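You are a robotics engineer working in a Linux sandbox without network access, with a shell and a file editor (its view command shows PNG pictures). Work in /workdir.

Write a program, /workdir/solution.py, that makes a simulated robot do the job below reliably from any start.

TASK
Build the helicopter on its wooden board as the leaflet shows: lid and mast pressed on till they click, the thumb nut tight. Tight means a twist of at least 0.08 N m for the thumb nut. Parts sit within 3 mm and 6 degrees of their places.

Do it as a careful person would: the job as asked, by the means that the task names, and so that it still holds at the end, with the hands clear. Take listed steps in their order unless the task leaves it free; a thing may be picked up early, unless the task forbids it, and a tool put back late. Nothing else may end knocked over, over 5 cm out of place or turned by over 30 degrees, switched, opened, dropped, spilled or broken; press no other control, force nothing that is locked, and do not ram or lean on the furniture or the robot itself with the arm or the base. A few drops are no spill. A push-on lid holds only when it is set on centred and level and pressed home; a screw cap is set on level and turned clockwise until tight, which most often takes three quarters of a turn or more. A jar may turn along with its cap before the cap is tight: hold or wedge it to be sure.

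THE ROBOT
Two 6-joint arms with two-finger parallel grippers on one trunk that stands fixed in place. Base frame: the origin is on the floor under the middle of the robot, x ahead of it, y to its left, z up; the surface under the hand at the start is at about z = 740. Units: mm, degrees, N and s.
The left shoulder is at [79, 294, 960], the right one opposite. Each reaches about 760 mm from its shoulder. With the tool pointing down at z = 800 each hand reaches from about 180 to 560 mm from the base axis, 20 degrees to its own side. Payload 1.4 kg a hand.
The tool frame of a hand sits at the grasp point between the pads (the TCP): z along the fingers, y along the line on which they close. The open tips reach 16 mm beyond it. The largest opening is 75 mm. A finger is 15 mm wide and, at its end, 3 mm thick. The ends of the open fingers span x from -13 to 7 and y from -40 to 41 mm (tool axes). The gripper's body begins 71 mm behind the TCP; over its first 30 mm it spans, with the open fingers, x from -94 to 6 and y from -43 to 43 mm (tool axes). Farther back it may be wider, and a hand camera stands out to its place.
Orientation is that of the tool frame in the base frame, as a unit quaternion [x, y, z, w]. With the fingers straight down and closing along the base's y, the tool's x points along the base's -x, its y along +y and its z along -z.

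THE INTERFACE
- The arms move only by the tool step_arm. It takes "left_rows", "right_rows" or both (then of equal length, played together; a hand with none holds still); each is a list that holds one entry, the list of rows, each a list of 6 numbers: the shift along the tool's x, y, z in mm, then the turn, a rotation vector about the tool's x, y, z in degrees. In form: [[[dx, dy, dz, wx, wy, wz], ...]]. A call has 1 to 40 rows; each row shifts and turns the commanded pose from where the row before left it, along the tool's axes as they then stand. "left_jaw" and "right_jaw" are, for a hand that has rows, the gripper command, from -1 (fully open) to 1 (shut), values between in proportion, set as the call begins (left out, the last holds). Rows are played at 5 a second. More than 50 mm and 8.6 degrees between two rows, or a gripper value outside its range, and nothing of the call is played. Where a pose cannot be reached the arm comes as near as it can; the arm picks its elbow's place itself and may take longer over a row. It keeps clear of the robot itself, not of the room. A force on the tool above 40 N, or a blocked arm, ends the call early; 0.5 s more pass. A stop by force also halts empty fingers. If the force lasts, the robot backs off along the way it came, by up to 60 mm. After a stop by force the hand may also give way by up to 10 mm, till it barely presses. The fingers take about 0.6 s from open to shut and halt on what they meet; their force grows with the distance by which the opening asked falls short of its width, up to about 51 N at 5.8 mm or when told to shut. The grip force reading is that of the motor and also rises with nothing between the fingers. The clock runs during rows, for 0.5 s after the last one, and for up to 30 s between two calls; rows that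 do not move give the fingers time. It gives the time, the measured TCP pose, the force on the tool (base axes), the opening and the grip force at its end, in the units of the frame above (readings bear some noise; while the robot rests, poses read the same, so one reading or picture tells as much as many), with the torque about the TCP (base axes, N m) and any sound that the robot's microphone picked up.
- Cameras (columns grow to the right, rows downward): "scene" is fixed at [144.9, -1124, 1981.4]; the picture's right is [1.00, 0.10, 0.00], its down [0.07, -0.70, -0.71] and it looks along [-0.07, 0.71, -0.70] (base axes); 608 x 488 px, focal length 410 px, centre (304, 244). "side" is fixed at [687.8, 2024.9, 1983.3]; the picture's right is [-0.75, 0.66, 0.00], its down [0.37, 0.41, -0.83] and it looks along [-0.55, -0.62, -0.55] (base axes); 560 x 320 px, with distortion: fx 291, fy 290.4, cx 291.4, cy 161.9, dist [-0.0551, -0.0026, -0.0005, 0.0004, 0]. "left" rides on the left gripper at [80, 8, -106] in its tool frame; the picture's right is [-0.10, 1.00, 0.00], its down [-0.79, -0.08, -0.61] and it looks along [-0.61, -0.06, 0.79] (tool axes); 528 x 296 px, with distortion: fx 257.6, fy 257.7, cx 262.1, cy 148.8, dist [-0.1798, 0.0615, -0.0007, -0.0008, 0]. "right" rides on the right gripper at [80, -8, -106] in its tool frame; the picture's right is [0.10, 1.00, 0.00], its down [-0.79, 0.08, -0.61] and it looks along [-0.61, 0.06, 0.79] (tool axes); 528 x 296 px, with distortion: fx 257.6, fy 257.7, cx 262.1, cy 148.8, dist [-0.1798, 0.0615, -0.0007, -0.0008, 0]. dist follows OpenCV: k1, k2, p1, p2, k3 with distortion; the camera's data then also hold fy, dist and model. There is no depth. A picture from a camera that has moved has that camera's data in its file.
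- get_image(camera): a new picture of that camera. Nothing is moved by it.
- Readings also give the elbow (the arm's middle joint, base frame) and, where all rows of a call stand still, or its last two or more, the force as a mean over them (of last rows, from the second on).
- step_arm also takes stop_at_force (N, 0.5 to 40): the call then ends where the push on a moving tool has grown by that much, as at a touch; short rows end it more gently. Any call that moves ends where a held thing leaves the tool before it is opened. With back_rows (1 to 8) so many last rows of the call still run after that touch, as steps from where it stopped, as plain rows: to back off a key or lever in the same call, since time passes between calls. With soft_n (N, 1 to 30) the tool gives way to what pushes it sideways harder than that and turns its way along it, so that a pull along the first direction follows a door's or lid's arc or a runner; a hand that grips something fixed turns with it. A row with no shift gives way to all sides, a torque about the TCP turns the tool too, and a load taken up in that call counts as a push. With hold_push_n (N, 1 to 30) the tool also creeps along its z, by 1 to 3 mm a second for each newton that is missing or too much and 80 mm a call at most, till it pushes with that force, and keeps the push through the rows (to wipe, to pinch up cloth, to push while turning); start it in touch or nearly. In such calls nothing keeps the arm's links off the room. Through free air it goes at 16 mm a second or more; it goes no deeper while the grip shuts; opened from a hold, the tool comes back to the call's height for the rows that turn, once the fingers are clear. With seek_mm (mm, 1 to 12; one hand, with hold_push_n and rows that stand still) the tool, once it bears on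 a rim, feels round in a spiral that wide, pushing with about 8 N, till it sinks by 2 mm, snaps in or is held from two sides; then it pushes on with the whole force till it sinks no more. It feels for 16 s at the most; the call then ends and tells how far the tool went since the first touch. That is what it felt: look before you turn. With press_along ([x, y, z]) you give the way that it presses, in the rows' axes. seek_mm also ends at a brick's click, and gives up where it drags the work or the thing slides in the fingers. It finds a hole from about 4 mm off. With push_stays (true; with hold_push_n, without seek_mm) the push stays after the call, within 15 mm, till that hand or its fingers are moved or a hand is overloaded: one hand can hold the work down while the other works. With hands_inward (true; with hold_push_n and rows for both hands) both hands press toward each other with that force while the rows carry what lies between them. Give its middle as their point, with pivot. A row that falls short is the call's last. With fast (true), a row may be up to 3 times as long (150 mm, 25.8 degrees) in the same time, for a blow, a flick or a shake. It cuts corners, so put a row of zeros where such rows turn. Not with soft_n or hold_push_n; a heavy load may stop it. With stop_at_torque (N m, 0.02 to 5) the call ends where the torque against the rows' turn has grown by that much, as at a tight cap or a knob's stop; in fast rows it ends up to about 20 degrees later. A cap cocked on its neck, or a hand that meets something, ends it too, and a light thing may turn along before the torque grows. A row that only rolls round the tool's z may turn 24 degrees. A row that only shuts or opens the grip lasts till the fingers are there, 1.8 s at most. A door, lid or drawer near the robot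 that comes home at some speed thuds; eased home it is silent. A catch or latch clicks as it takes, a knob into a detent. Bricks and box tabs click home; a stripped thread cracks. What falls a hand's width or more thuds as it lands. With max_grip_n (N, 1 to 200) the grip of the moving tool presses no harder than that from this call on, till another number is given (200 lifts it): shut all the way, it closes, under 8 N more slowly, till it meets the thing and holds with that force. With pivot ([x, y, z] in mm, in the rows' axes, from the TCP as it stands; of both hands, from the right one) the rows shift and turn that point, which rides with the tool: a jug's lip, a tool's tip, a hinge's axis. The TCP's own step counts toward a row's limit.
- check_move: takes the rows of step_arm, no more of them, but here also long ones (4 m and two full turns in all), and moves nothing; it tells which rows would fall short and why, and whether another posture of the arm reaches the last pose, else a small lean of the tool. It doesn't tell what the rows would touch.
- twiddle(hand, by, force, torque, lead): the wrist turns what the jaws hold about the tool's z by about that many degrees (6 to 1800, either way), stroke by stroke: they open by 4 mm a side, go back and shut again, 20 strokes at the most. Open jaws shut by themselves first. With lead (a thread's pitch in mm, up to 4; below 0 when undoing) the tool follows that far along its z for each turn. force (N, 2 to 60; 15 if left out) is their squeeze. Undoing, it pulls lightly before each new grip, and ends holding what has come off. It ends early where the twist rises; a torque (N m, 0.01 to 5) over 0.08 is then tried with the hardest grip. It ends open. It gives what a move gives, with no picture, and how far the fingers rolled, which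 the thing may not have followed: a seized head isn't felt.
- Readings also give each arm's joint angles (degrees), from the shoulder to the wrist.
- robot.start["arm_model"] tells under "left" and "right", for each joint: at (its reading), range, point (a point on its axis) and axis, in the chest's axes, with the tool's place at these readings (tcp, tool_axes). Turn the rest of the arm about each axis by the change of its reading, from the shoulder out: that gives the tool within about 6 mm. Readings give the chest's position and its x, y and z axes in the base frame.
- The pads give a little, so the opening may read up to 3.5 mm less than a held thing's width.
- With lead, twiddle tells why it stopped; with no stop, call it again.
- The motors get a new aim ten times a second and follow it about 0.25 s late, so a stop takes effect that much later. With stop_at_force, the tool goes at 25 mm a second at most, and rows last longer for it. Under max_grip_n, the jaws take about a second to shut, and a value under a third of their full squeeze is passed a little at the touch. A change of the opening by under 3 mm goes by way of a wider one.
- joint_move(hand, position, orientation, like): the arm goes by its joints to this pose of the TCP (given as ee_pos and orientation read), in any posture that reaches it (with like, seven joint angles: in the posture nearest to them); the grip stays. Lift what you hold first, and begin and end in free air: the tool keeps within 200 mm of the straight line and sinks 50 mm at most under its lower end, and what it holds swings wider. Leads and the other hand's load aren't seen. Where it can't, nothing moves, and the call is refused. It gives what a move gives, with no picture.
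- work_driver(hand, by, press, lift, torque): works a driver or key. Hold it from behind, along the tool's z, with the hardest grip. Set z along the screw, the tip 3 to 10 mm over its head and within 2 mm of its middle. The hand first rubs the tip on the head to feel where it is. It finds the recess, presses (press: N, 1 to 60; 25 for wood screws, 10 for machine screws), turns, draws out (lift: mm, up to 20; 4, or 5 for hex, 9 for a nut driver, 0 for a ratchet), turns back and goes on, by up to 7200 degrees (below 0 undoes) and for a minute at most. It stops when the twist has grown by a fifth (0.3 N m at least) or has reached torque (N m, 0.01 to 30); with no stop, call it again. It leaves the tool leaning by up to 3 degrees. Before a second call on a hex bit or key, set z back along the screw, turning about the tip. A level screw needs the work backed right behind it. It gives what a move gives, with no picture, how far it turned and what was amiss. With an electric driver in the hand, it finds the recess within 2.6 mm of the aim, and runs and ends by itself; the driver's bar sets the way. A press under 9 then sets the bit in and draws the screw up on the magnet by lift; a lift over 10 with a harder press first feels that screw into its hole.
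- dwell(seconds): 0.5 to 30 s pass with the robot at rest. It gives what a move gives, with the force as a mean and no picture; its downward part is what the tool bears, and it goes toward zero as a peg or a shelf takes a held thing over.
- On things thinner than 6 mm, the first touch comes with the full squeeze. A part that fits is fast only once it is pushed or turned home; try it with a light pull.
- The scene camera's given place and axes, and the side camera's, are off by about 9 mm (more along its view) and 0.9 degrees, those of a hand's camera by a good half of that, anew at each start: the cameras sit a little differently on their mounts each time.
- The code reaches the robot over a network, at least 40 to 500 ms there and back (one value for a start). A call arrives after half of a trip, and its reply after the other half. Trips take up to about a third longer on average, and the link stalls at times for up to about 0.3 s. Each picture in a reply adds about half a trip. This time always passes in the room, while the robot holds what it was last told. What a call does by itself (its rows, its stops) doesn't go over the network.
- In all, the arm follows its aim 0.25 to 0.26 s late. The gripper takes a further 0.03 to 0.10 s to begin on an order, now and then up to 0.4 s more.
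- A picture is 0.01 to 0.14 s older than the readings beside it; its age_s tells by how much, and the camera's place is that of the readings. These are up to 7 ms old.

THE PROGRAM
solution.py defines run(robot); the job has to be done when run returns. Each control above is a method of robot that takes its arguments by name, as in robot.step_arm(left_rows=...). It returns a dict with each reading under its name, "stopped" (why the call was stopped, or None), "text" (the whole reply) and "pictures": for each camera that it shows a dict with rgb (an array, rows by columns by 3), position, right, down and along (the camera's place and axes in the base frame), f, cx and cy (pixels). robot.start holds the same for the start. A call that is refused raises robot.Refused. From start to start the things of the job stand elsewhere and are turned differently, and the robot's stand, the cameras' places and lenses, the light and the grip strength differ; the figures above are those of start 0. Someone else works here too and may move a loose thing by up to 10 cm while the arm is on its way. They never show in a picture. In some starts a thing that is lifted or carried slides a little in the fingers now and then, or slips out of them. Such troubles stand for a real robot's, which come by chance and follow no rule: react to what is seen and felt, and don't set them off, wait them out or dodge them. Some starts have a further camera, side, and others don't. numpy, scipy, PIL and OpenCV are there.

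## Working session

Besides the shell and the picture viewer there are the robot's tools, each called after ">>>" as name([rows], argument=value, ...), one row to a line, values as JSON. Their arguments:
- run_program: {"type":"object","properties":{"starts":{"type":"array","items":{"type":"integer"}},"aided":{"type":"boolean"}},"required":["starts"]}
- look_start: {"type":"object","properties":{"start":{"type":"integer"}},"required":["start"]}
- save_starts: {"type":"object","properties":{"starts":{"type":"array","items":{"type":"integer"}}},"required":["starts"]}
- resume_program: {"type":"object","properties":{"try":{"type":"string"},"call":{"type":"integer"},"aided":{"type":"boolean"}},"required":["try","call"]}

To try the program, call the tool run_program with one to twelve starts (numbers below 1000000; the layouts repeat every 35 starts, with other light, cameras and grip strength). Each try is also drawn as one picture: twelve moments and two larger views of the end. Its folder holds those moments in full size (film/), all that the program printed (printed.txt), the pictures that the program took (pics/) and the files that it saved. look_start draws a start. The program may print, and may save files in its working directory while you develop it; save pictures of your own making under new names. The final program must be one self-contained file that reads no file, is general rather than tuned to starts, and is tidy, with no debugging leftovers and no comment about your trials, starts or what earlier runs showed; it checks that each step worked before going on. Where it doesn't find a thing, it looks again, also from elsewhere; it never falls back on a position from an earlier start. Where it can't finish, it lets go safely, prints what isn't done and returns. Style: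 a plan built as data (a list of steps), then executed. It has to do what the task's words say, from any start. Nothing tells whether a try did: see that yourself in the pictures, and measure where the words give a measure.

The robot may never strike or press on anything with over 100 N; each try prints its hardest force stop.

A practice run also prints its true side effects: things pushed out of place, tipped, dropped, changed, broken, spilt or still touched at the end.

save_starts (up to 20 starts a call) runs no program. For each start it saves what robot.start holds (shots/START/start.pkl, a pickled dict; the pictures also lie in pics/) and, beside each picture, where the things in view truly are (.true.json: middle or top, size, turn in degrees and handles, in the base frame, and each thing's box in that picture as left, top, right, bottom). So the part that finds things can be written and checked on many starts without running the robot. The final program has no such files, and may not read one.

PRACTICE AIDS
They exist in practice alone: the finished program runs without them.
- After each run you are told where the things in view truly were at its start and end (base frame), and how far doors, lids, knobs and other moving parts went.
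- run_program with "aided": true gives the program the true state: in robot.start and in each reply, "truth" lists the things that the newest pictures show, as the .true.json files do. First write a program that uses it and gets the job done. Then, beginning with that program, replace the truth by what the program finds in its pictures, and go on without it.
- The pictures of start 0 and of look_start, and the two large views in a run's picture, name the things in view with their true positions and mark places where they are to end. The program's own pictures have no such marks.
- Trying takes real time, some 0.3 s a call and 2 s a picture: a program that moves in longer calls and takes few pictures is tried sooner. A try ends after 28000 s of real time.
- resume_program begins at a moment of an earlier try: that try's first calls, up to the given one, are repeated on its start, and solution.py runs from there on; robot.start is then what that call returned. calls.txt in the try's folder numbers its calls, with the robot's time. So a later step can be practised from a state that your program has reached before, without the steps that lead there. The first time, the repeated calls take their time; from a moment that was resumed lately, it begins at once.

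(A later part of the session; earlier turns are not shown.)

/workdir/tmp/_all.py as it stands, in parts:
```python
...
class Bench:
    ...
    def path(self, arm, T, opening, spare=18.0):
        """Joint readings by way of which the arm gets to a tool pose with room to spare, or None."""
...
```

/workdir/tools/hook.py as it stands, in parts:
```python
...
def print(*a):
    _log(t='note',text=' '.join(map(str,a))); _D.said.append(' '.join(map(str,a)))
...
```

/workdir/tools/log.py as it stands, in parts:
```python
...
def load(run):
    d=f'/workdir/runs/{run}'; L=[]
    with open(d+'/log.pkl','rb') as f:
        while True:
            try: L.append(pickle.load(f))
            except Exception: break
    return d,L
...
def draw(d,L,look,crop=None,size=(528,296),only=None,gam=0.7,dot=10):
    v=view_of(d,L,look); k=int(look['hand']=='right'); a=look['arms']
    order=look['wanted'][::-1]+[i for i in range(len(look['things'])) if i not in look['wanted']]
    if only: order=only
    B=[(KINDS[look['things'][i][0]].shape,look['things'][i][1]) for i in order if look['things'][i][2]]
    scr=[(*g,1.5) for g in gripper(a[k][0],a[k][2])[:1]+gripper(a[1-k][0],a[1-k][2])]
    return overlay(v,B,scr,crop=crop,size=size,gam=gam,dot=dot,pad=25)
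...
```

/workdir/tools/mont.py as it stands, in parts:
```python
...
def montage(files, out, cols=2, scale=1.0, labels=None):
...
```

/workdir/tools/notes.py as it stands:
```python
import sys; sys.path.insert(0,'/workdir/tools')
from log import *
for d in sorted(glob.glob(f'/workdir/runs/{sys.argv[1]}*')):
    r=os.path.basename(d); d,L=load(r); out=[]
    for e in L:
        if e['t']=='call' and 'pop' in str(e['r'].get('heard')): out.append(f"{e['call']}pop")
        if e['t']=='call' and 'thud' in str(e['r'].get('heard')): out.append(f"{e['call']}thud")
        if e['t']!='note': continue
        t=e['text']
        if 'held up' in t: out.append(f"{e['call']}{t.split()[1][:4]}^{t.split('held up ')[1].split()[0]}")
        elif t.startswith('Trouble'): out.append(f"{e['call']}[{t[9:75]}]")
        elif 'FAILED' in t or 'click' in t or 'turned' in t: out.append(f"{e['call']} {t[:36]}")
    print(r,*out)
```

>>> run_program(starts=[109,117,119,125,129,106,132,123,126,114,124,115], aided=false)

```text
start 109: the program ran to its end; ended at 728 s after 245 calls; force stops 0; side effects: none; picture: runs/021_start109/film.png
truly, at the start (base frame, mm): fuselage middle [380.0, 156.0, 762.0], turned -62.0 degrees; flight cell middle [377.0, 378.0, 765.0], turned 75.0 degrees; flight cell middle [620.0, 170.0, 765.0], turned 67.0 degrees; landing leg middle [488.0, 335.0, 789.0], turned -180.0 degrees; landing leg middle [488.0, 297.0, 789.0], turned -180.0 degrees; landing leg middle [488.0, 259.0, 789.0], turned -180.0 degrees; landing leg middle [489.0, 221.0, 789.0], turned -180.0 degrees; red rotor middle [636.0, -411.0, 748.0], turned -93.0 degrees; mast spacer middle [450.0, 128.0, 748.0], turned -48.0 degrees; blue rotor middle [533.0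, -346.0, 748.0], turned -108.0 degrees; mast spacer middle [400.0, -340.0, 748.0], turned 179.0 degrees; solar panel middle [406.0, -503.0, 748.0], turned 8.0 degrees; fuselage lid middle [348.0, 287.0, 757.0], turned -132.0 degrees; rotor mast middle [405.0, -210.0, 802.0], turned 82.0 degrees; leg holder middle [538.0, 278.0, 787.0], turned -90.0 degrees; build board middle [515.0, -20.0, 765.0], turned -90.0 degrees
truly, at the end (base frame, mm): fuselage middle [437.0, 136.0, 762.0], turned -61.0 degrees; flight cell middle [377.0, 378.0, 765.0], turned 75.0 degrees; flight cell middle [620.0, 170.0, 765.0], turned 67.0 degrees; landing leg middle [488.0, 335.0, 789.0], turned -180.0 degrees; landing leg middle [488.0, 297.0, 789.0], turned -180.0 degrees; landing leg middle [488.0, 259.0, 789.0], turned -180.0 degrees; landing leg middle [489.0, 221.0, 789.0], turned -180.0 degrees; red rotor middle [636.0, -411.0, 748.0], turned -93.0 degrees; blue rotor middle [533.0, -346.0, 748.0], turned -108.0 degrees; mast spacer middle [400.0, -340.0, 748.0], turned 179.0 degrees; solar panel middle [406.0, -503.0, 748.0], turned 8.0 degrees; fuselage lid middle [348.0, 287.0, 757.0], turned -132.0 degrees; rotor mast middle [405.0, -210.0, 802.0], turned 82.0 degrees; thumb nut middle [494.0, -257.0, 747.0], turned 62.0 degrees; leg holder middle [538.0, 278.0, 787.0], turned -90.0 degrees
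last step [0] calls 245 pics 106 t 728 cpu 272 troubles 5 held 0 {'snap': 0, 'pop': 0} | Not done: attach the fuselage, attach the cell, attach the cell, attach the lid, attach the leg, attach the leg, attach the leg, attach the leg, attach the mast, attach the red rotor, attach the spacer, attach the blue rotor, attach the spacer, attach the panel, attach the nut, tighten the nut

start 117: the program ran to its end; ended at 1582 s after 873 calls; force stops 0; side effects: none; picture: runs/021_start117/film.png
truly, at the start (base frame, mm): fuselage middle [337.0, 1.0, 762.0], turned -17.0 degrees; flight cell middle [755.0, 33.0, 765.0], turned 98.0 degrees; flight cell middle [680.0, 152.0, 765.0], turned -110.0 degrees; landing leg middle [488.0, 137.0, 789.0], turned -157.0 degrees; landing leg middle [503.0, 102.0, 789.0], turned -157.0 degrees; landing leg middle [518.0, 68.0, 789.0], turned -157.0 degrees; landing leg middle [533.0, 33.0, 789.0], turned -157.0 degrees; red rotor middle [638.0, -491.0, 748.0], turned -90.0 degrees; mast spacer middle [388.0, -576.0, 748.0], turned -129.0 degrees; blue rotor middle [522.0, -522.0, 748.0], turned -89.0 degrees; mast spacer middle [340.0, -275.0, 748.0], turned 42.0 degrees; solar panel middle [402.0, -409.0, 748.0], turned 96.0 degrees; fuselage lid middle [586.0, 275.0, 757.0], turned -40.0 degrees; rotor mast middle [330.0, -200.0, 802.0], turned -154.0 degrees; thumb nut middle [692.0, -377.0, 747.0], turned -86.0 degrees; build board middle [515.0, -170.0, 765.0], turned -90.0 degrees
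truly, at the end (base frame, mm): fuselage middle [515.0, -170.0, 804.0], turned 90.0 degrees; landing leg middle [468.0, -217.0, 809.0], turned -135.0 degrees; landing leg middle [468.0, -122.0, 809.0], turned 134.0 degrees; landing leg middle [562.0, -217.0, 809.0], turned -46.0 degrees; landing leg middle [562.0, -123.0, 809.0], turned 44.0 degrees; red rotor middle [515.0, -170.0, 882.0], turned -75.0 degrees; blue rotor middle [515.0, -170.0, 914.0], turned -145.0 degrees; mast spacer middle [514.0, -170.0, 898.0], turned 86.0 degrees; solar panel middle [515.0, -170.0, 946.0], turned 90.0 degrees; fuselage lid middle [515.0, -170.0, 838.0], turned 90.0 degrees; rotor mast middle [515.0, -170.0, 904.0], turned 180.0 degrees; thumb nut middle [515.0, -170.0, 962.0], turned -40.0 degrees; build board middle [515.0, -170.0, 765.0], turned -90.0 degrees
last step [15] calls 873 pics 271 t 1582 cpu 194 troubles 0 held 0 {'snap': 2, 'pop': 0} | The helicopter is built.

start 119: the program ran to its end; ended at 802 s after 441 calls; force stops 0; side effects: none; picture: runs/021_start119/film.png
truly, at the start (base frame, mm): fuselage middle [387.0, 382.0, 762.0], turned 156.0 degrees; flight cell middle [259.0, 403.0, 765.0], turned -26.0 degrees; flight cell middle [182.0, 221.0, 765.0], turned -28.0 degrees; landing leg middle [457.0, 267.0, 789.0], turned 174.0 degrees; landing leg middle [453.0, 229.0, 789.0], turned 174.0 degrees; landing leg middle [449.0, 192.0, 789.0], turned 174.0 degrees; landing leg middle [445.0, 154.0, 789.0], turned 174.0 degrees; red rotor middle [470.0, -381.0, 748.0], turned -87.0 degrees; mast spacer middle [263.0, -238.0, 748.0], turned 17.0 degrees; blue rotor middle [392.0, -391.0, 748.0], turned 86.0 degrees;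 mast spacer middle [536.0, -429.0, 748.0], turned 57.0 degrees; solar panel middle [285.0, -377.0, 748.0], turned -38.0 degrees; fuselage lid middle [304.0, 96.0, 757.0], turned 170.0 degrees; rotor mast middle [179.0, -185.0, 802.0], turned 30.0 degrees; thumb nut middle [213.0, 44.0, 747.0], turned 130.0 degrees; leg holder middle [500.0, 205.0, 787.0], turned -96.0 degrees
truly, at the end (base frame, mm): fuselage middle [365.0, -70.0, 804.0], turned 90.0 degrees; landing leg middle [318.0, -23.0, 809.0], turned 135.0 degrees; landing leg middle [412.0, -117.0, 809.0], turned -45.0 degrees; landing leg middle [412.0, -23.0, 809.0], turned 45.0 degrees; landing leg middle [317.0, -117.0, 809.0], turned -135.0 degrees; red rotor middle [470.0, -381.0, 748.0], turned -87.0 degrees; mast spacer middle [263.0, -238.0, 748.0], turned 17.0 degrees; blue rotor middle [392.0, -391.0, 748.0], turned 86.0 degrees; mast spacer middle [536.0, -429.0, 748.0], turned 57.0 degrees; solar panel middle [285.0, -377.0, 748.0], turned -38.0 degrees; fuselage lid middle [365.0, -70.0, 838.0], turned -90.0 degrees; rotor mast middle [179.0, -185.0, 802.0], turned 30.0 degrees; thumb nut middle [255.0, 184.0, 747.0], turned -148.0 degrees; leg holder middle [501.0, 207.0, 787.0], turned -96.0 degrees
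last step [-8] calls 441 pics 154 t 802 cpu 217 troubles 7 held 0 {'snap': 1, 'pop': 0} | Not done: attach the mast, attach the red rotor, attach the spacer, attach the blue rotor, attach the spacer, attach the panel, attach the nut, tighten the nut

start 125: the program ran to its end; ended at 1238 s after 565 calls; force stops 0; side effects: hk mast on the floor; picture: runs/021_start125/film.png
truly, at the start (base frame, mm): fuselage middle [412.0, 241.0, 762.0], turned -143.0 degrees; flight cell middle [380.0, 102.0, 765.0], turned 103.0 degrees; flight cell middle [345.0, -39.0, 765.0], turned -124.0 degrees; landing leg middle [508.0, 160.0, 789.0], turned -163.0 degrees; landing leg middle [520.0, 124.0, 789.0], turned -163.0 degrees; landing leg middle [531.0, 88.0, 789.0], turned -163.0 degrees; landing leg middle [542.0, 51.0, 789.0], turned -163.0 degrees; red rotor middle [634.0, -495.0, 748.0], turned -85.0 degrees; blue rotor middle [551.0, -484.0, 748.0], turned -88.0 degrees; mast spacer middle [408.0, -353.0, 748.0], turned 145.0 degrees; solar panel middle [358.0, -549.0, 748.0], turned 4.0 degrees; fuselage lid middle [379.0, 39.0, 757.0], turned 108.0 degrees; rotor mast middle [344.0, -264.0, 802.0], turned -149.0 degrees; thumb nut middle [789.0, -469.0, 747.0], turned -118.0 degrees; build board middle [515.0, -170.0, 765.0], turned -90.0 degrees
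truly, at the end (base frame, mm): fuselage middle [515.0, -170.0, 804.0], turned -90.0 degrees; flight cell middle [515.0, -182.0, 811.0], turned 90.0 degrees; landing leg middle [468.0, -217.0, 809.0], turned -135.0 degrees; landing leg middle [469.0, -122.0, 809.0], turned 134.0 degrees; landing leg middle [562.0, -217.0, 809.0], turned -45.0 degrees; landing leg middle [563.0, -123.0, 809.0], turned 44.0 degrees; red rotor middle [634.0, -495.0, 748.0], turned -85.0 degrees; mast spacer middle [485.0, -641.0, 748.0], turned -131.0 degrees; blue rotor middle [551.0, -484.0, 748.0], turned -88.0 degrees; mast spacer middle [408.0, -353.0, 748.0], turned 145.0 degrees; solar panel middle [358.0, -549.0, 748.0], turned 4.0 degrees; fuselage lid middle [515.0, -170.0, 838.0], turned -90.0 degrees; rotor mast middle [-117.0, -490.0, 18.0], turned -139.0 degrees; thumb nut middle [736.0, -457.0, 747.0], turned -118.0 degrees; build board middle [515.0, -170.0, 765.0], turned -90.0 degrees
last step [-8] calls 565 pics 230 t 1238 cpu 177 troubles 5 held 0 {'snap': 1, 'pop': 0} | Not done: attach the mast, attach the red rotor, attach the spacer, attach the blue rotor, attach the spacer, attach the panel, attach the nut, tighten the nut

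start 129: the program ran to its end; ended at 377 s after 177 calls; force stops 0; side effects: none; picture: runs/021_start129/film.png
truly, at the start (base frame, mm): fuselage middle [323.0, 149.0, 762.0], turned 100.0 degrees; flight cell middle [588.0, 57.0, 765.0], turned 121.0 degrees; flight cell middle [358.0, 282.0, 765.0], turned 90.0 degrees; landing leg middle [465.0, 198.0, 789.0], turned 175.0 degrees; landing leg middle [462.0, 160.0, 789.0], turned 175.0 degrees; landing leg middle [458.0, 122.0, 789.0], turned 175.0 degrees; landing leg middle [455.0, 84.0, 789.0], turned 175.0 degrees; red rotor middle [576.0, -406.0, 748.0], turned -92.0 degrees; mast spacer middle [654.0, -60.0, 748.0], turned -153.0 degrees; blue rotor middle [516.0, -437.0, 748.0], turned -92.0 degrees; mast spacer middle [320.0, -140.0, 748.0], turned 71.0 degrees; solar panel middle [417.0, -471.0, 748.0], turned 177.0 degrees; fuselage lid middle [489.0, 269.0, 757.0], turned 6.0 degrees; rotor mast middle [377.0, -355.0, 802.0], turned -80.0 degrees; thumb nut middle [718.0, -337.0, 747.0], turned 16.0 degrees; build board middle [465.0, -120.0, 765.0], turned -90.0 degrees
truly, at the end (base frame, mm): fuselage middle [465.0, -120.0, 804.0], turned 90.0 degrees; flight cell middle [466.0, -132.0, 811.0], turned 90.0 degrees; flight cell middle [384.0, 269.0, 756.0], turned 79.0 degrees; landing leg middle [465.0, 198.0, 789.0], turned 175.0 degrees; landing leg middle [462.0, 160.0, 789.0], turned 175.0 degrees; landing leg middle [458.0, 122.0, 789.0], turned 175.0 degrees; landing leg middle [455.0, 84.0, 789.0], turned 175.0 degrees; red rotor middle [576.0, -406.0, 748.0], turned -92.0 degrees; mast spacer middle [314.0, -423.0, 748.0], turned 67.0 degrees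; blue rotor middle [516.0, -437.0, 748.0], turned -92.0 degrees; solar panel middle [417.0, -471.0, 748.0], turned 177.0 degrees; fuselage lid middle [489.0, 269.0, 757.0], turned 6.0 degrees; rotor mast middle [377.0, -355.0, 802.0], turned -80.0 degrees; thumb nut middle [718.0, -337.0, 747.0], turned 16.0 degrees; build board middle [465.0, -120.0, 765.0], turned -90.0 degrees; leg holder middle [509.0, 136.0, 787.0], turned -95.0 degrees
last step [-2] calls 177 pics 65 t 377 cpu 86 troubles 5 held 0 {'snap': 0, 'pop': 0} | Not done: attach the cell, attach the lid, attach the leg, attach the leg, attach the leg, attach the leg, attach the mast, attach the red rotor, attach the spacer, attach the blue rotor, attach the spacer, attach the panel, attach the nut, tighten the nut

start 106: the program ran to its end; ended at 1806 s after 827 calls; force stops 0; side effects: none; picture: runs/021_start106/film.png
truly, at the start (base frame, mm): fuselage middle [261.0, 255.0, 762.0], turned 176.0 degrees; flight cell middle [610.0, 15.0, 765.0], turned 66.0 degrees; flight cell middle [287.0, 84.0, 765.0], turned 86.0 degrees; landing leg middle [402.0, 201.0, 789.0], turned -155.0 degrees; landing leg middle [418.0, 166.0, 789.0], turned -155.0 degrees; landing leg middle [434.0, 132.0, 789.0], turned -155.0 degrees; landing leg middle [450.0, 97.0, 789.0], turned -155.0 degrees; red rotor middle [515.0, -352.0, 748.0], turned -85.0 degrees; blue rotor middle [591.0, -370.0, 748.0], turned -86.0 degrees; mast spacer middle [218.0, -215.0, 748.0], turned -36.0 degrees; solar panel middle [300.0, -515.0, 748.0], turned -17.0 degrees; fuselage lid middle [418.0, 312.0, 757.0], turned 174.0 degrees; rotor mast middle [386.0, -249.0, 802.0], turned 57.0 degrees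; thumb nut middle [454.0, -372.0, 747.0], turned -178.0 degrees; build board middle [415.0, -70.0, 765.0], turned -90.0 degrees; leg holder middle [470.0, 170.0, 787.0], turned -65.0 degrees
truly, at the end (base frame, mm): fuselage middle [415.0, -70.0, 804.0], turned -89.0 degrees; flight cell middle [415.0, -59.0, 811.0], turned 91.0 degrees; flight cell middle [415.0, -82.0, 811.0], turned 91.0 degrees; landing leg middle [462.0, -23.0, 809.0], turned 44.0 degrees; landing leg middle [462.0, -118.0, 809.0], turned -46.0 degrees; landing leg middle [368.0, -22.0, 809.0], turned 134.0 degrees; landing leg middle [368.0, -117.0, 809.0], turned -136.0 degrees; red rotor middle [415.0, -70.0, 882.0], turned -73.0 degrees; mast spacer middle [415.0, -70.0, 898.0], turned 53.0 degrees; blue rotor middle [414.0, -70.0, 914.0], turned -145.0 degrees; solar panel middle [415.0, -70.0, 946.0], turned 1.0 degrees; fuselage lid middle [415.0, -70.0, 837.0], turned 91.0 degrees; rotor mast middle [415.0, -70.0, 904.0], turned 92.0 degrees; thumb nut middle [415.0, -70.0, 962.0], turned -161.0 degrees; leg holder middle [475.0, 171.0, 787.0], turned -67.0 degrees
last step [15] calls 827 pics 254 t 1806 cpu 195 troubles 0 held 0 {'snap': 3, 'pop': 1} | The helicopter is built.

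start 132: the program ran to its end; ended at 1385 s after 795 calls; force stops 0; side effects: none; picture: runs/021_start132/film.png
truly, at the start (base frame, mm): fuselage middle [255.0, 109.0, 762.0], turned 104.0 degrees; flight cell middle [290.0, 371.0, 765.0], turned -36.0 degrees; flight cell middle [528.0, 369.0, 765.0], turned 64.0 degrees; landing leg middle [462.0, 264.0, 789.0], turned 179.0 degrees; landing leg middle [461.0, 226.0, 789.0], turned 179.0 degrees; landing leg middle [461.0, 188.0, 789.0], turned 179.0 degrees; landing leg middle [460.0, 150.0, 789.0], turned 179.0 degrees; red rotor middle [507.0, -313.0, 748.0], turned -90.0 degrees; mast spacer middle [320.0, -244.0, 748.0], turned -176.0 degrees; blue rotor middle [445.0, -347.0, 748.0], turned -87.0 degrees; mast spacer middle [310.0, -291.0, 748.0], turned 43.0 degrees; solar panel middle [326.0, -490.0, 748.0], turned 165.0 degrees; fuselage lid middle [294.0, 224.0, 757.0], turned 176.0 degrees; rotor mast middle [238.0, -48.0, 802.0], turned 162.0 degrees; thumb nut middle [382.0, -183.0, 747.0], turned -47.0 degrees
truly, at the end (base frame, mm): fuselage middle [415.0, -20.0, 804.0], turned 91.0 degrees; flight cell middle [415.0, -31.0, 811.0], turned -89.0 degrees; flight cell middle [415.0, -8.0, 811.0], turned 90.0 degrees; landing leg middle [368.0, -67.0, 809.0], turned -136.0 degrees; landing leg middle [369.0, 28.0, 809.0], turned 133.0 degrees; landing leg middle [462.0, -68.0, 809.0], turned -46.0 degrees; landing leg middle [463.0, 27.0, 809.0], turned 44.0 degrees; red rotor middle [415.0, -20.0, 882.0], turned -73.0 degrees; mast spacer middle [415.0, -20.0, 898.0], turned 139.0 degrees; blue rotor middle [415.0, -20.0, 914.0], turned 36.0 degrees;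 solar panel middle [415.0, -20.0, 946.0], turned -179.0 degrees; fuselage lid middle [415.0, -20.0, 837.0], turned -89.0 degrees; rotor mast middle [415.0, -20.0, 904.0], turned 89.0 degrees; thumb nut middle [415.0, -20.0, 962.0], turned -120.0 degrees; leg holder middle [512.0, 206.0, 787.0], turned -90.0 degrees
last step [15] calls 795 pics 267 t 1385 cpu 232 troubles 1 held 0 {'snap': 3, 'pop': 1} | The helicopter is built.

start 123: the program ran to its end; ended at 1425 s after 812 calls; force stops 0; side effects: none; picture: runs/021_start123/film.png
truly, at the start (base frame, mm): fuselage middle [317.0, 132.0, 762.0], turned -79.0 degrees; flight cell middle [369.0, 237.0, 765.0], turned -161.0 degrees; flight cell middle [395.0, 103.0, 765.0], turned 42.0 degrees; landing leg middle [546.0, 196.0, 789.0], turned 143.0 degrees; landing leg middle [523.0, 166.0, 789.0], turned 143.0 degrees; landing leg middle [500.0, 135.0, 789.0], turned 143.0 degrees; landing leg middle [477.0, 105.0, 789.0], turned 143.0 degrees; red rotor middle [698.0, -432.0, 748.0], turned 98.0 degrees; mast spacer middle [280.0, -1.0, 748.0], turned 71.0 degrees; blue rotor middle [586.0, -416.0, 748.0], turned -78.0 degrees; mast spacer middle [285.0, -313.0, 748.0], turned 143.0 degrees; solar panel middle [410.0, -427.0, 748.0], turned 174.0 degrees; fuselage lid middle [301.0, 300.0, 757.0], turned 162.0 degrees; rotor mast middle [266.0, -183.0, 802.0], turned -148.0 degrees; thumb nut middle [499.0, -371.0, 747.0], turned 69.0 degrees; build board middle [465.0, -120.0, 765.0], turned -90.0 degrees
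truly, at the end (base frame, mm): fuselage middle [465.0, -120.0, 804.0], turned -89.0 degrees; flight cell middle [465.0, -109.0, 811.0], turned 91.0 degrees; flight cell middle [465.0, -132.0, 811.0], turned 91.0 degrees; landing leg middle [513.0, -73.0, 809.0], turned 44.0 degrees; landing leg middle [512.0, -168.0, 809.0], turned -47.0 degrees; landing leg middle [419.0, -72.0, 809.0], turned 133.0 degrees; landing leg middle [418.0, -166.0, 809.0], turned -136.0 degrees; red rotor middle [465.0, -120.0, 882.0], turned 108.0 degrees; mast spacer middle [465.0, -120.0, 898.0], turned 12.0 degrees; blue rotor middle [465.0, -120.0, 914.0], turned 35.0 degrees; solar panel middle [465.0, -120.0, 946.0], turned -179.0 degrees; fuselage lid middle [465.0, -120.0, 837.0], turned 91.0 degrees; rotor mast middle [465.0, -120.0, 904.0], turned -89.0 degrees; thumb nut middle [465.0, -120.0, 962.0], turned 130.0 degrees
last step [15] calls 812 pics 263 t 1424 cpu 212 troubles 0 held 0 {'snap': 3, 'pop': 1} | The helicopter is built.

start 126: the program ran to its end; ended at 1531 s after 805 calls; force stops 0; side effects: none; picture: runs/021_start126/film.png
truly, at the start (base frame, mm): fuselage middle [283.0, 388.0, 762.0], turned 97.0 degrees; flight cell middle [331.0, 176.0, 765.0], turned 85.0 degrees; flight cell middle [305.0, 230.0, 765.0], turned 140.0 degrees; landing leg middle [479.0, 352.0, 789.0], turned 150.0 degrees; landing leg middle [460.0, 319.0, 789.0], turned 150.0 degrees; landing leg middle [441.0, 286.0, 789.0], turned 150.0 degrees; landing leg middle [422.0, 253.0, 789.0], turned 150.0 degrees; red rotor middle [519.0, -362.0, 748.0], turned -88.0 degrees; mast spacer middle [214.0, -170.0, 748.0], turned -43.0 degrees; blue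 rotor middle [443.0, -332.0, 748.0], turned -87.0 degrees; mast spacer middle [230.0, 53.0, 748.0], turned 153.0 degrees; solar panel middle [328.0, -262.0, 748.0], turned 132.0 degrees; fuselage lid middle [254.0, 150.0, 757.0], turned -54.0 degrees; rotor mast middle [231.0, -65.0, 802.0], turned -124.0 degrees; thumb nut middle [668.0, -361.0, 747.0], turned 48.0 degrees; build board middle [415.0, -20.0, 765.0], turned -90.0 degrees
truly, at the end (base frame, mm): fuselage middle [415.0, -20.0, 804.0], turned -89.0 degrees; flight cell middle [415.0, -31.0, 811.0], turned 91.0 degrees; landing leg middle [368.0, -66.0, 809.0], turned -136.0 degrees; landing leg middle [368.0, 28.0, 809.0], turned 134.0 degrees; landing leg middle [462.0, -67.0, 809.0], turned -46.0 degrees; landing leg middle [463.0, 27.0, 809.0], turned 44.0 degrees; red rotor middle [415.0, -19.0, 882.0], turned 106.0 degrees; blue rotor middle [416.0, -19.0, 914.0], turned -144.0 degrees; mast spacer middle [415.0, -20.0, 898.0], turned 111.0 degrees; solar panel middle [416.0, -19.0, 946.0], turned 91.0 degrees; fuselage lid middle [415.0, -20.0, 837.0], turned -89.0 degrees; rotor mast middle [415.0, -20.0, 904.0], turned -177.0 degrees; thumb nut middle [415.0, -20.0, 962.0], turned 123.0 degrees; leg holder middle [495.0, 277.0, 787.0], turned -120.0 degrees
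last step [15] calls 805 pics 248 t 1531 cpu 206 troubles 0 held 0 {'snap': 3, 'pop': 1} | The helicopter is built.

start 114: the program ran to its end; ended at 931 s after 461 calls; force stops 0; side effects: none; picture: runs/021_start114/film.png
truly, at the start (base frame, mm): fuselage middle [191.0, 152.0, 762.0], turned -100.0 degrees; flight cell middle [231.0, -6.0, 765.0], turned -128.0 degrees; flight cell middle [334.0, 22.0, 765.0], turned 171.0 degrees; landing leg middle [430.0, 106.0, 789.0], turned -169.0 degrees; landing leg middle [437.0, 68.0, 789.0], turned -169.0 degrees; landing leg middle [445.0, 31.0, 789.0], turned -169.0 degrees; landing leg middle [452.0, -6.0, 789.0], turned -169.0 degrees; red rotor middle [488.0, -456.0, 748.0], turned -101.0 degrees; mast spacer middle [204.0, -77.0, 748.0], turned -90.0 degrees; blue rotor middle [391.0, -479.0, 748.0], turned -90.0 degrees; mast spacer middle [194.0, -307.0, 748.0], turned 156.0 degrees; solar panel middle [283.0, -662.0, 748.0], turned -162.0 degrees; fuselage lid middle [355.0, 218.0, 757.0], turned -154.0 degrees; rotor mast middle [193.0, -219.0, 802.0], turned -87.0 degrees; thumb nut middle [226.0, -415.0, 747.0], turned -119.0 degrees; build board middle [365.0, -170.0, 765.0], turned -90.0 degrees
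truly, at the end (base frame, mm): fuselage middle [365.0, -170.0, 804.0], turned -90.0 degrees; flight cell middle [365.0, -159.0, 811.0], turned -90.0 degrees; flight cell middle [365.0, -182.0, 811.0], turned -90.0 degrees; landing leg middle [421.0, 15.0, 748.0], turned 53.0 degrees; landing leg middle [412.0, -217.0, 809.0], turned -45.0 degrees; landing leg middle [318.0, -123.0, 809.0], turned 135.0 degrees; landing leg middle [318.0, -218.0, 809.0], turned -135.0 degrees; red rotor middle [488.0, -456.0, 748.0], turned -101.0 degrees; mast spacer middle [341.0, 133.0, 748.0], turned -30.0 degrees; blue rotor middle [391.0, -479.0, 748.0], turned -90.0 degrees; mast spacer middle [194.0, -307.0, 748.0], turned 156.0 degrees; solar panel middle [283.0, -662.0, 748.0], turned -162.0 degrees; fuselage lid middle [365.0, -170.0, 838.0], turned 90.0 degrees; rotor mast middle [193.0, -219.0, 802.0], turned -87.0 degrees; thumb nut middle [226.0, -415.0, 747.0], turned -119.0 degrees; build board middle [365.0, -170.0, 765.0], turned -90.0 degrees
last step [-7] calls 461 pics 188 t 931 cpu 178 troubles 5 held 0 {'snap': 1, 'pop': 0} | Not done: attach the leg, attach the mast, attach the red rotor, attach the spacer, attach the blue rotor, attach the spacer, attach the panel, attach the nut, tighten the nut

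start 124: the program ran to its end; ended at 1802 s after 860 calls; force stops 0; side effects: none; picture: runs/021_start124/film.png
truly, at the start (base frame, mm): fuselage middle [189.0, -37.0, 762.0], turned 154.0 degrees; flight cell middle [284.0, 201.0, 765.0], turned 5.0 degrees; flight cell middle [319.0, 288.0, 765.0], turned -94.0 degrees; landing leg middle [443.0, 280.0, 789.0], turned 161.0 degrees; landing leg middle [431.0, 244.0, 789.0], turned 161.0 degrees; landing leg middle [418.0, 208.0, 789.0], turned 161.0 degrees; landing leg middle [406.0, 172.0, 789.0], turned 161.0 degrees; red rotor middle [495.0, -400.0, 748.0], turned -97.0 degrees; blue rotor middle [419.0, -387.0, 748.0], turned -92.0 degrees; mast spacer middle [235.0, -467.0, 748.0], turned -104.0 degrees; solar panel middle [325.0, -393.0, 748.0], turned 97.0 degrees; fuselage lid middle [205.0, 50.0, 757.0], turned 18.0 degrees; rotor mast middle [207.0, -255.0, 802.0], turned -62.0 degrees; thumb nut middle [216.0, -374.0, 747.0], turned -134.0 degrees; leg holder middle [471.0, 210.0, 787.0], turned -109.0 degrees; build board middle [365.0, -70.0, 765.0], turned -90.0 degrees
truly, at the end (base frame, mm): fuselage middle [365.0, -70.0, 804.0], turned 90.0 degrees; flight cell middle [365.0, -58.0, 811.0], turned -91.0 degrees; flight cell middle [364.0, -81.0, 811.0], turned 90.0 degrees; landing leg middle [317.0, -117.0, 809.0], turned -136.0 degrees; landing leg middle [318.0, -23.0, 809.0], turned 135.0 degrees; landing leg middle [411.0, -118.0, 809.0], turned -46.0 degrees; landing leg middle [413.0, -23.0, 809.0], turned 44.0 degrees; red rotor middle [365.0, -70.0, 882.0], turned 105.0 degrees; mast spacer middle [365.0, -70.0, 898.0], turned -117.0 degrees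; blue rotor middle [365.0, -70.0, 914.0], turned -147.0 degrees; mast spacer middle [365.0, -70.0, 930.0], turned 29.0 degrees; solar panel middle [365.0, -70.0, 946.0], turned 176.0 degrees; fuselage lid middle [365.0, -70.0, 837.0], turned 90.0 degrees; rotor mast middle [365.0, -70.0, 904.0], turned -179.0 degrees; thumb nut middle [365.0, -70.0, 962.0], turned 61.0 degrees; leg holder middle [472.0, 213.0, 787.0], turned -109.0 degrees
last step [15] calls 860 pics 277 t 1802 cpu 291 troubles 0 held 0 {'snap': 2, 'pop': 1} | Not done: the lid or the mast has not clicked home.

start 115: the program ran to its end; ended at 1503 s after 820 calls; force stops 0; side effects: none; picture: runs/021_start115/film.png
truly, at the start (base frame, mm): fuselage middle [302.0, -10.0, 762.0], turned 12.0 degrees; flight cell middle [264.0, 64.0, 765.0], turned 148.0 degrees; landing leg middle [408.0, 167.0, 789.0], turned -179.0 degrees; landing leg middle [409.0, 129.0, 789.0], turned -179.0 degrees; landing leg middle [410.0, 91.0, 789.0], turned -179.0 degrees; landing leg middle [410.0, 53.0, 789.0], turned -179.0 degrees; red rotor middle [480.0, -465.0, 748.0], turned -90.0 degrees; mast spacer middle [311.0, -451.0, 748.0], turned -94.0 degrees; blue rotor middle [402.0, -466.0, 748.0], turned -93.0 degrees; mast spacer middle [530.0, -282.0, 748.0], turned -39.0 degrees; solar panel middle [258.0, -601.0, 748.0], turned 82.0 degrees; fuselage lid middle [478.0, 302.0, 757.0], turned 2.0 degrees; thumb nut middle [534.0, -502.0, 747.0], turned -107.0 degrees; build board middle [365.0, -170.0, 765.0], turned -90.0 degrees; leg holder middle [459.0, 111.0, 787.0], turned -89.0 degrees; helicopter leaflet middle [697.0, -221.0, 873.0], turned -86.0 degrees
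truly, at the end (base frame, mm): fuselage middle [365.0, -170.0, 804.0], turned 90.0 degrees; landing leg middle [413.0, -123.0, 809.0], turned 44.0 degrees; landing leg middle [411.0, -218.0, 809.0], turned -47.0 degrees; landing leg middle [318.0, -122.0, 809.0], turned 134.0 degrees; landing leg middle [318.0, -217.0, 809.0], turned -135.0 degrees; red rotor middle [365.0, -170.0, 882.0], turned 106.0 degrees; blue rotor middle [365.0, -170.0, 914.0], turned -145.0 degrees; mast spacer middle [364.0, -170.0, 898.0], turned -69.0 degrees; solar panel middle [365.0, -170.0, 946.0], turned 91.0 degrees; fuselage lid middle [365.0, -170.0, 837.0], turned -90.0 degrees; rotor mast middle [365.0, -170.0, 904.0], turned -94.0 degrees; thumb nut middle [365.0, -170.0, 962.0], turned -90.0 degrees; build board middle [365.0, -170.0, 765.0], turned -90.0 degrees; leg holder middle [463.0, 112.0, 787.0], turned -91.0 degrees
last step [15] calls 820 pics 258 t 1503 cpu 234 troubles 2 held 0 {'snap': 3, 'pop': 1} | The helicopter is built.
```

```bash
cd /workdir && export OMP_NUM_THREADS=1 OPENBLAS_NUM_THREADS=1; python tools/notes.py 021; grep -c "" /dev/null; for s in 109 119 125 129 114; do echo "== $s"; python tools/log.py 021_start$s 0 2000 n | tail -14 | cut -c1-125; done
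```

```text
021_start106 397pop
021_start109 117[the fuselage is not where it was.] 161[the fuselage is nowhere to be seen.] 186[the fuselage is not where it was.] 232[the fuselage is nowhere to be seen.] 243[the fuselage is not where it was.] 243 0 fuselage FAILED t=720 pics=106 cpu
021_start114 338thud 338[the left arm was stopped: stopped in row 23 (left hand): the held ] 339[the leg is not in the jaws, which stand at 0.0 mm.] 379[the leg is nowhere to be seen.] 419[the leg is nowhere to be seen.] 459[the leg is nowhere to be seen.] 459 7 leg FAILED t=924 pics=188 cpu=178
021_start115 119[the cell is not where it was.] 124[the cell is not where it was.] 661pop
021_start117
021_start119 97[the left arm was stopped: row 6 (row 6: the arm would meet the rob] 237[the left arm was stopped: row 19 (row 19: the arm would meet the o] 439[the mast is out of reach.] 439[the mast is out of reach.] 439[the mast is out of reach.] 439[the mast is out of reach.] 439[the mast is out of reach.] 439 8 mast FAILED t=762 pics=154 cpu=217
021_start123 704pop
021_start124 744pop 860 Not done: the lid or the mast has no
021_start125 399[the mast is not where it was.] 400thud 443[the mast is nowhere to be seen.] 483[the mast is nowhere to be seen.] 523[the mast is nowhere to be seen.] 563[the mast is nowhere to be seen.] 563 8 mast FAILED t=1230 pics=230 cpu=17
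021_start126 648pop
021_start129 138[the left arm was stopped: stopped in row 7 (left hand): the held t] 139[the cell is not in the jaws, which stand at 0.0 mm.] 155[the jaws missed the cell and stood at 0.0 mm.] 163[the cell is not where it was.] 176[the jaws missed the cell and stood at 0.0 mm.] 176 2 cell FAILED t=370 pics=65 cpu=86
021_start132 151[the left arm is held back by 13 mm.] 790pop
0
== 109
71 ## drag nut from [697. -17.]
83 ## drag nut from [645.   7.]
95 ## plan nut right cost 9.2 drop 0 tilt 36 pad [ 0.  0. 14.] relay [ 488. -253.  740.] cpu 16
113 ## plan nut right cost 2.1 drop 0 tilt 32 pad [ 0.  0. 10.] relay None cpu 2
113 ## plan fuselage right cost 0.4 drop 0 tilt 28 pad [ 0.  0. 22.] relay None cpu 0
117 ## Trouble: the fuselage is not where it was.
161 ## Trouble: the fuselage is nowhere to be seen.
183 ## plan fuselage right cost 0.4 drop 0 tilt 20 pad [ 0.  0. 22.] relay None cpu 0
186 ## Trouble: the fuselage is not where it was.
232 ## Trouble: the fuselage is nowhere to be seen.
240 ## plan fuselage left cost 0.5 drop 0 tilt 28 pad [ 0.  0. 22.] relay None cpu 0
243 ## Trouble: the fuselage is not where it was.
243 ## 0 fuselage FAILED t=720 pics=106 cpu=272
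245 ## Not done: attach the fuselage, attach the cell, attach the cell, attach the lid, attach the leg, attach the leg, attac
== 119
410 ## plan leg right cost -2.1 drop 6 tilt 51 pad [ 0. -0. 91.] relay None cpu 0
437 ## 7 leg ok t=756 pics=153 cpu=184
439 ## drag mast from [ 169. -186.]
439 ## Trouble: the mast is out of reach.
439 ## drag mast from [ 169. -186.]
439 ## Trouble: the mast is out of reach.
439 ## drag mast from [ 169. -186.]
439 ## Trouble: the mast is out of reach.
439 ## drag mast from [ 169. -186.]
439 ## Trouble: the mast is out of reach.
439 ## drag mast from [ 169. -186.]
439 ## Trouble: the mast is out of reach.
439 ## 8 mast FAILED t=762 pics=154 cpu=217
441 ## Not done: attach the mast, attach the red rotor, attach the spacer, attach the blue rotor, attach the spacer, attach t
== 125
319 ## plan leg left cost 3.0 drop 6 tilt 44 pad [ 0.  0. 92.] relay None cpu 0
330 ## plan leg left cost -2.6 drop 6 tilt 44 pad [-0.  0. 92.] relay None cpu 0
356 ## 6 leg ok t=659 pics=132 cpu=96
356 ## plan leg right cost 3.2 drop 6 tilt 56 pad [ 0.  0. 92.] relay None cpu 0
368 ## plan leg right cost -2.1 drop 6 tilt 55 pad [ 1.  0. 92.] relay None cpu 0
393 ## 7 leg ok t=723 pics=146 cpu=102
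395 ## plan mast right cost 0.2 drop 0 tilt 16 pad [ 0.  0. 78.] relay None cpu 0
399 ## Trouble: the mast is not where it was.
443 ## Trouble: the mast is nowhere to be seen.
483 ## Trouble: the mast is nowhere to be seen.
523 ## Trouble: the mast is nowhere to be seen.
563 ## Trouble: the mast is nowhere to be seen.
563 ## 8 mast FAILED t=1230 pics=230 cpu=177
565 ## Not done: attach the mast, attach the red rotor, attach the spacer, attach the blue rotor, attach the spacer, attach t
== 129
127 ## 1 cell ok t=255 pics=51 cpu=76
127 ## plan cell left cost 2.2 drop 12 tilt 36 pad [ 0.  0. 41.] relay None cpu 0
136 ## plan cell left cost -1.7 drop 16 tilt 36 pad [-0.  0. 41.] relay None cpu 0
138 ## Trouble: the left arm was stopped: stopped in row 7 (left hand): the held thing left the tool; the commanded pose is n
138 ## plan cell left cost 2.2 drop 16 tilt 36 pad [ 0. -0. 41.] relay None cpu 0
139 ## Trouble: the cell is not in the jaws, which stand at 0.0 mm.
145 ## plan cell right cost 2.2 drop 16 tilt 44 pad [ 0.  0. 41.] relay None cpu 0
155 ## Trouble: the jaws missed the cell and stood at 0.0 mm.
159 ## plan cell left cost 3.5 drop 20 tilt 36 pad [ 0.  0. 41.] relay None cpu 0
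163 ## Trouble: the cell is not where it was.
166 ## plan cell right cost 4.3 drop 16 tilt 60 pad [ 0.  0. 41.] relay None cpu 0
176 ## Trouble: the jaws missed the cell and stood at 0.0 mm.
176 ## 2 cell FAILED t=370 pics=65 cpu=86
177 ## Not done: attach the cell, attach the lid, attach the leg, attach the leg, attach the leg, attach the leg, attach the 
== 114
245 ## plan leg left cost -3.0 drop 3 tilt 20 pad [ 0. -0. 92.] relay None cpu 0
275 ## 5 leg ok t=499 pics=105 cpu=128
275 ## plan leg right cost 9.5 drop 0 tilt 60 pad [57.  0. 47.] relay [270.  19. 857.] cpu 2
301 ## plan leg left cost -2.8 drop 6 tilt 55 pad [-1.  0. 92.] relay None cpu 0
326 ## 6 leg ok t=592 pics=124 cpu=137
326 ## plan leg left cost 9.2 drop 0 tilt 60 pad [57.  0. 47.] relay [347.  -1. 927.] cpu 1
338 ## Trouble: the left arm was stopped: stopped in row 23 (left hand): the held thing left the tool; the commanded pose is 
338 ## plan leg right cost 0.8 drop 3 tilt 55 pad [ 0.  0. 92.] relay None cpu 0
339 ## Trouble: the leg is not in the jaws, which stand at 0.0 mm.
379 ## Trouble: the leg is nowhere to be seen.
419 ## Trouble: the leg is nowhere to be seen.
459 ## Trouble: the leg is nowhere to be seen.
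459 ## 7 leg FAILED t=924 pics=188 cpu=178
461 ## Not done: attach the leg, attach the mast, attach the red rotor, attach the spacer, attach the blue rotor, attach the 
```

```bash
cd /workdir && export OMP_NUM_THREADS=1 OPENBLAS_NUM_THREADS=1; python tools/log.py 021_start125 393 402 cfn | cut -c1-170; python tools/log.py 021_start109 0 122 n | cut -c1-150 | head -12;  python tools/log.py 021_start109 113 121 cf | cut -c1-170; python - <<'E'
import sys; sys.path.insert(0,'/workdir/tools')
from log import *
d,L=load('021_start125'); A=[e for e in L if e['t']=='look' and 393<=e['call']<=405]
d2,L2=load('021_start109'); B=[e for e in L2 if e['t']=='look' and 114<=e['call']<=126]
print([e['call'] for e in A],[e['call'] for e in B])
ims=[draw(d,L,e) for e in A[:4]]+[draw(d2,L2,e) for e in B[:5]]
montage(ims,'/workdir/tmp/m.png',3,1,[f"{e['call']} {e['hand']}" for e in A[:4]+B[:5]])
E
```

```text
393   l leg14 True m0.49 n271 s0 step -0.3 0.1 -0.4 0.1 -0.1 0.1 sig 1.1 1.1 1.0 0.5 1.2 0.6
393 ## 7 leg ok t=723 pics=146 cpu=102
394 r 17 p 322.2 -335.4 813.6 lag -0.8 2.3 0.1 0.2d F 1 -0 0 w 74.9  
395   r mast5 True m0.62 n309 s0 step 0.2 0.2 0.4 0.0 -0.0 0.5 sig 1.0 0.9 0.9 0.3 0.3 10.0
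395 ## plan mast right cost 0.2 drop 0 tilt 16 pad [ 0.  0. 78.] relay None cpu 0
396 l 23 p 286.0 453.6 999.3 lag -1.6 0.5 -1.6 0.5d F -2 -2 -1 w 74.9  
397 r 29 p 333.4 -249.2 871.0 lag -0.3 1.5 -0.7 0.4d F 2 -1 -0 w 21.8  
398   r mast5 False m0.15 n308 s0 step -0.2 -0.2 0.5 -0.1 0.0 0.0 sig 0.9 0.9 0.8 0.3 0.3 10.0
399 r 2 p 332.0 -248.8 870.8 lag -0.8 1.4 -0.8 0.3d F 2 1 -1 w 21.8  
399 ## Trouble: the mast is not where it was.
400 r 23 p 256.9 -348.2 912.7 lag -1.7 1.1 -0.1 0.7d F 2 -0 1 w 74.9  thud, thud
401   r mast5 False m0.03 n289 s2 step -0.7 -0.5 -0.9 0.0 0.0 1.6 sig 1.0 0.9 0.9 0.3 0.3 10.0
402 r 25 p 257.3 -170.1 912.0 lag -1.5 2.9 -0.3 0.4d F -1 -1 -1 w 74.9  
38 ## surveyed 38 cpu 55 boar 0.73 hold 0.69 fuse 0.60 lid 0.67 mast 0.87 red  0.65 blue 0.81 pane 0.93 nut 0.70 cell 0.74 spac 0.81 cell 0.82 spac 0.
38 ## plan blue rotor right cost 2.1 drop 0 tilt 32 pad [ 0.  0. 10.] relay None cpu 1
38 ## plan spacer left cost 7.8 drop 0 tilt 0 pad [ 0.  0. 11.] relay [338.  62. 740.] cpu 26
57 ## plan spacer right cost 2.6 drop 6 tilt 32 pad [ 0.  0. 10.] relay None cpu 6
57 ## plan spacer right cost 2.4 drop 6 tilt 32 pad [ 0.  0. 10.] relay None cpu 6
57 ## plan panel right cost 0.5 drop 0 tilt 32 pad [ 0.  0. 15.] relay None cpu 0
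57 ## drag nut from [702. -14.]
71 ## drag nut from [697. -17.]
83 ## drag nut from [645.   7.]
95 ## plan nut right cost 9.2 drop 0 tilt 36 pad [ 0.  0. 14.] relay [ 488. -253.  740.] cpu 16
113 ## plan nut right cost 2.1 drop 0 tilt 32 pad [ 0.  0. 10.] relay None cpu 2
113 ## plan fuselage right cost 0.4 drop 0 tilt 28 pad [ 0.  0. 22.] relay None cpu 0
113   r nut9 True m0.62 n105 s0 step 0.6 -0.2 0.3 -0.0 -0.1 0.0 sig 3.9 3.6 0.8 0.3 0.3 0.7
114 l 20 p 287.9 444.7 997.9 lag 0.7 1.9 -1.0 0.6d F 2 0 2 w 75.1  
115 r 25 p 393.9 139.3 816.5 lag 3.5 -1.4 2.2 0.6d F -1 -0 1 w 60.5  
116   r fuselage3 False m0.08 n332 s1 step 0.7 0.0 0.6 0.1 -0.0 -0.0 sig 0.9 0.8 0.9 0.3 0.3 0.5
117 r 2 p 394.3 140.3 816.3 lag 1.2 -1.3 1.1 0.4d F -2 -3 -0 w 60.5  
118 l 16 p 218.4 122.8 949.1 lag 0.3 -2.6 0.9 0.5d F 2 -1 1 w 75.1  
119   l fuselage3 False m0.08 n297 s1 step 0.6 0.3 -0.3 0.0 0.1 0.0 sig 1.0 1.2 1.2 0.4 0.4 0.6
120 l 22 p 314.8 261.6 906.8 lag -0.1 0.9 -0.5 0.4d F -3 -0 -0 w 75.1  
121   l fuselage3 False m0.08 n327 s2 step -0.3 1.0 0.3 -0.1 0.1 0.0 sig 0.9 0.9 0.9 0.3 0.3 0.5
[393, 395, 398, 401, 403, 405] [116, 119, 121, 123, 125]
```

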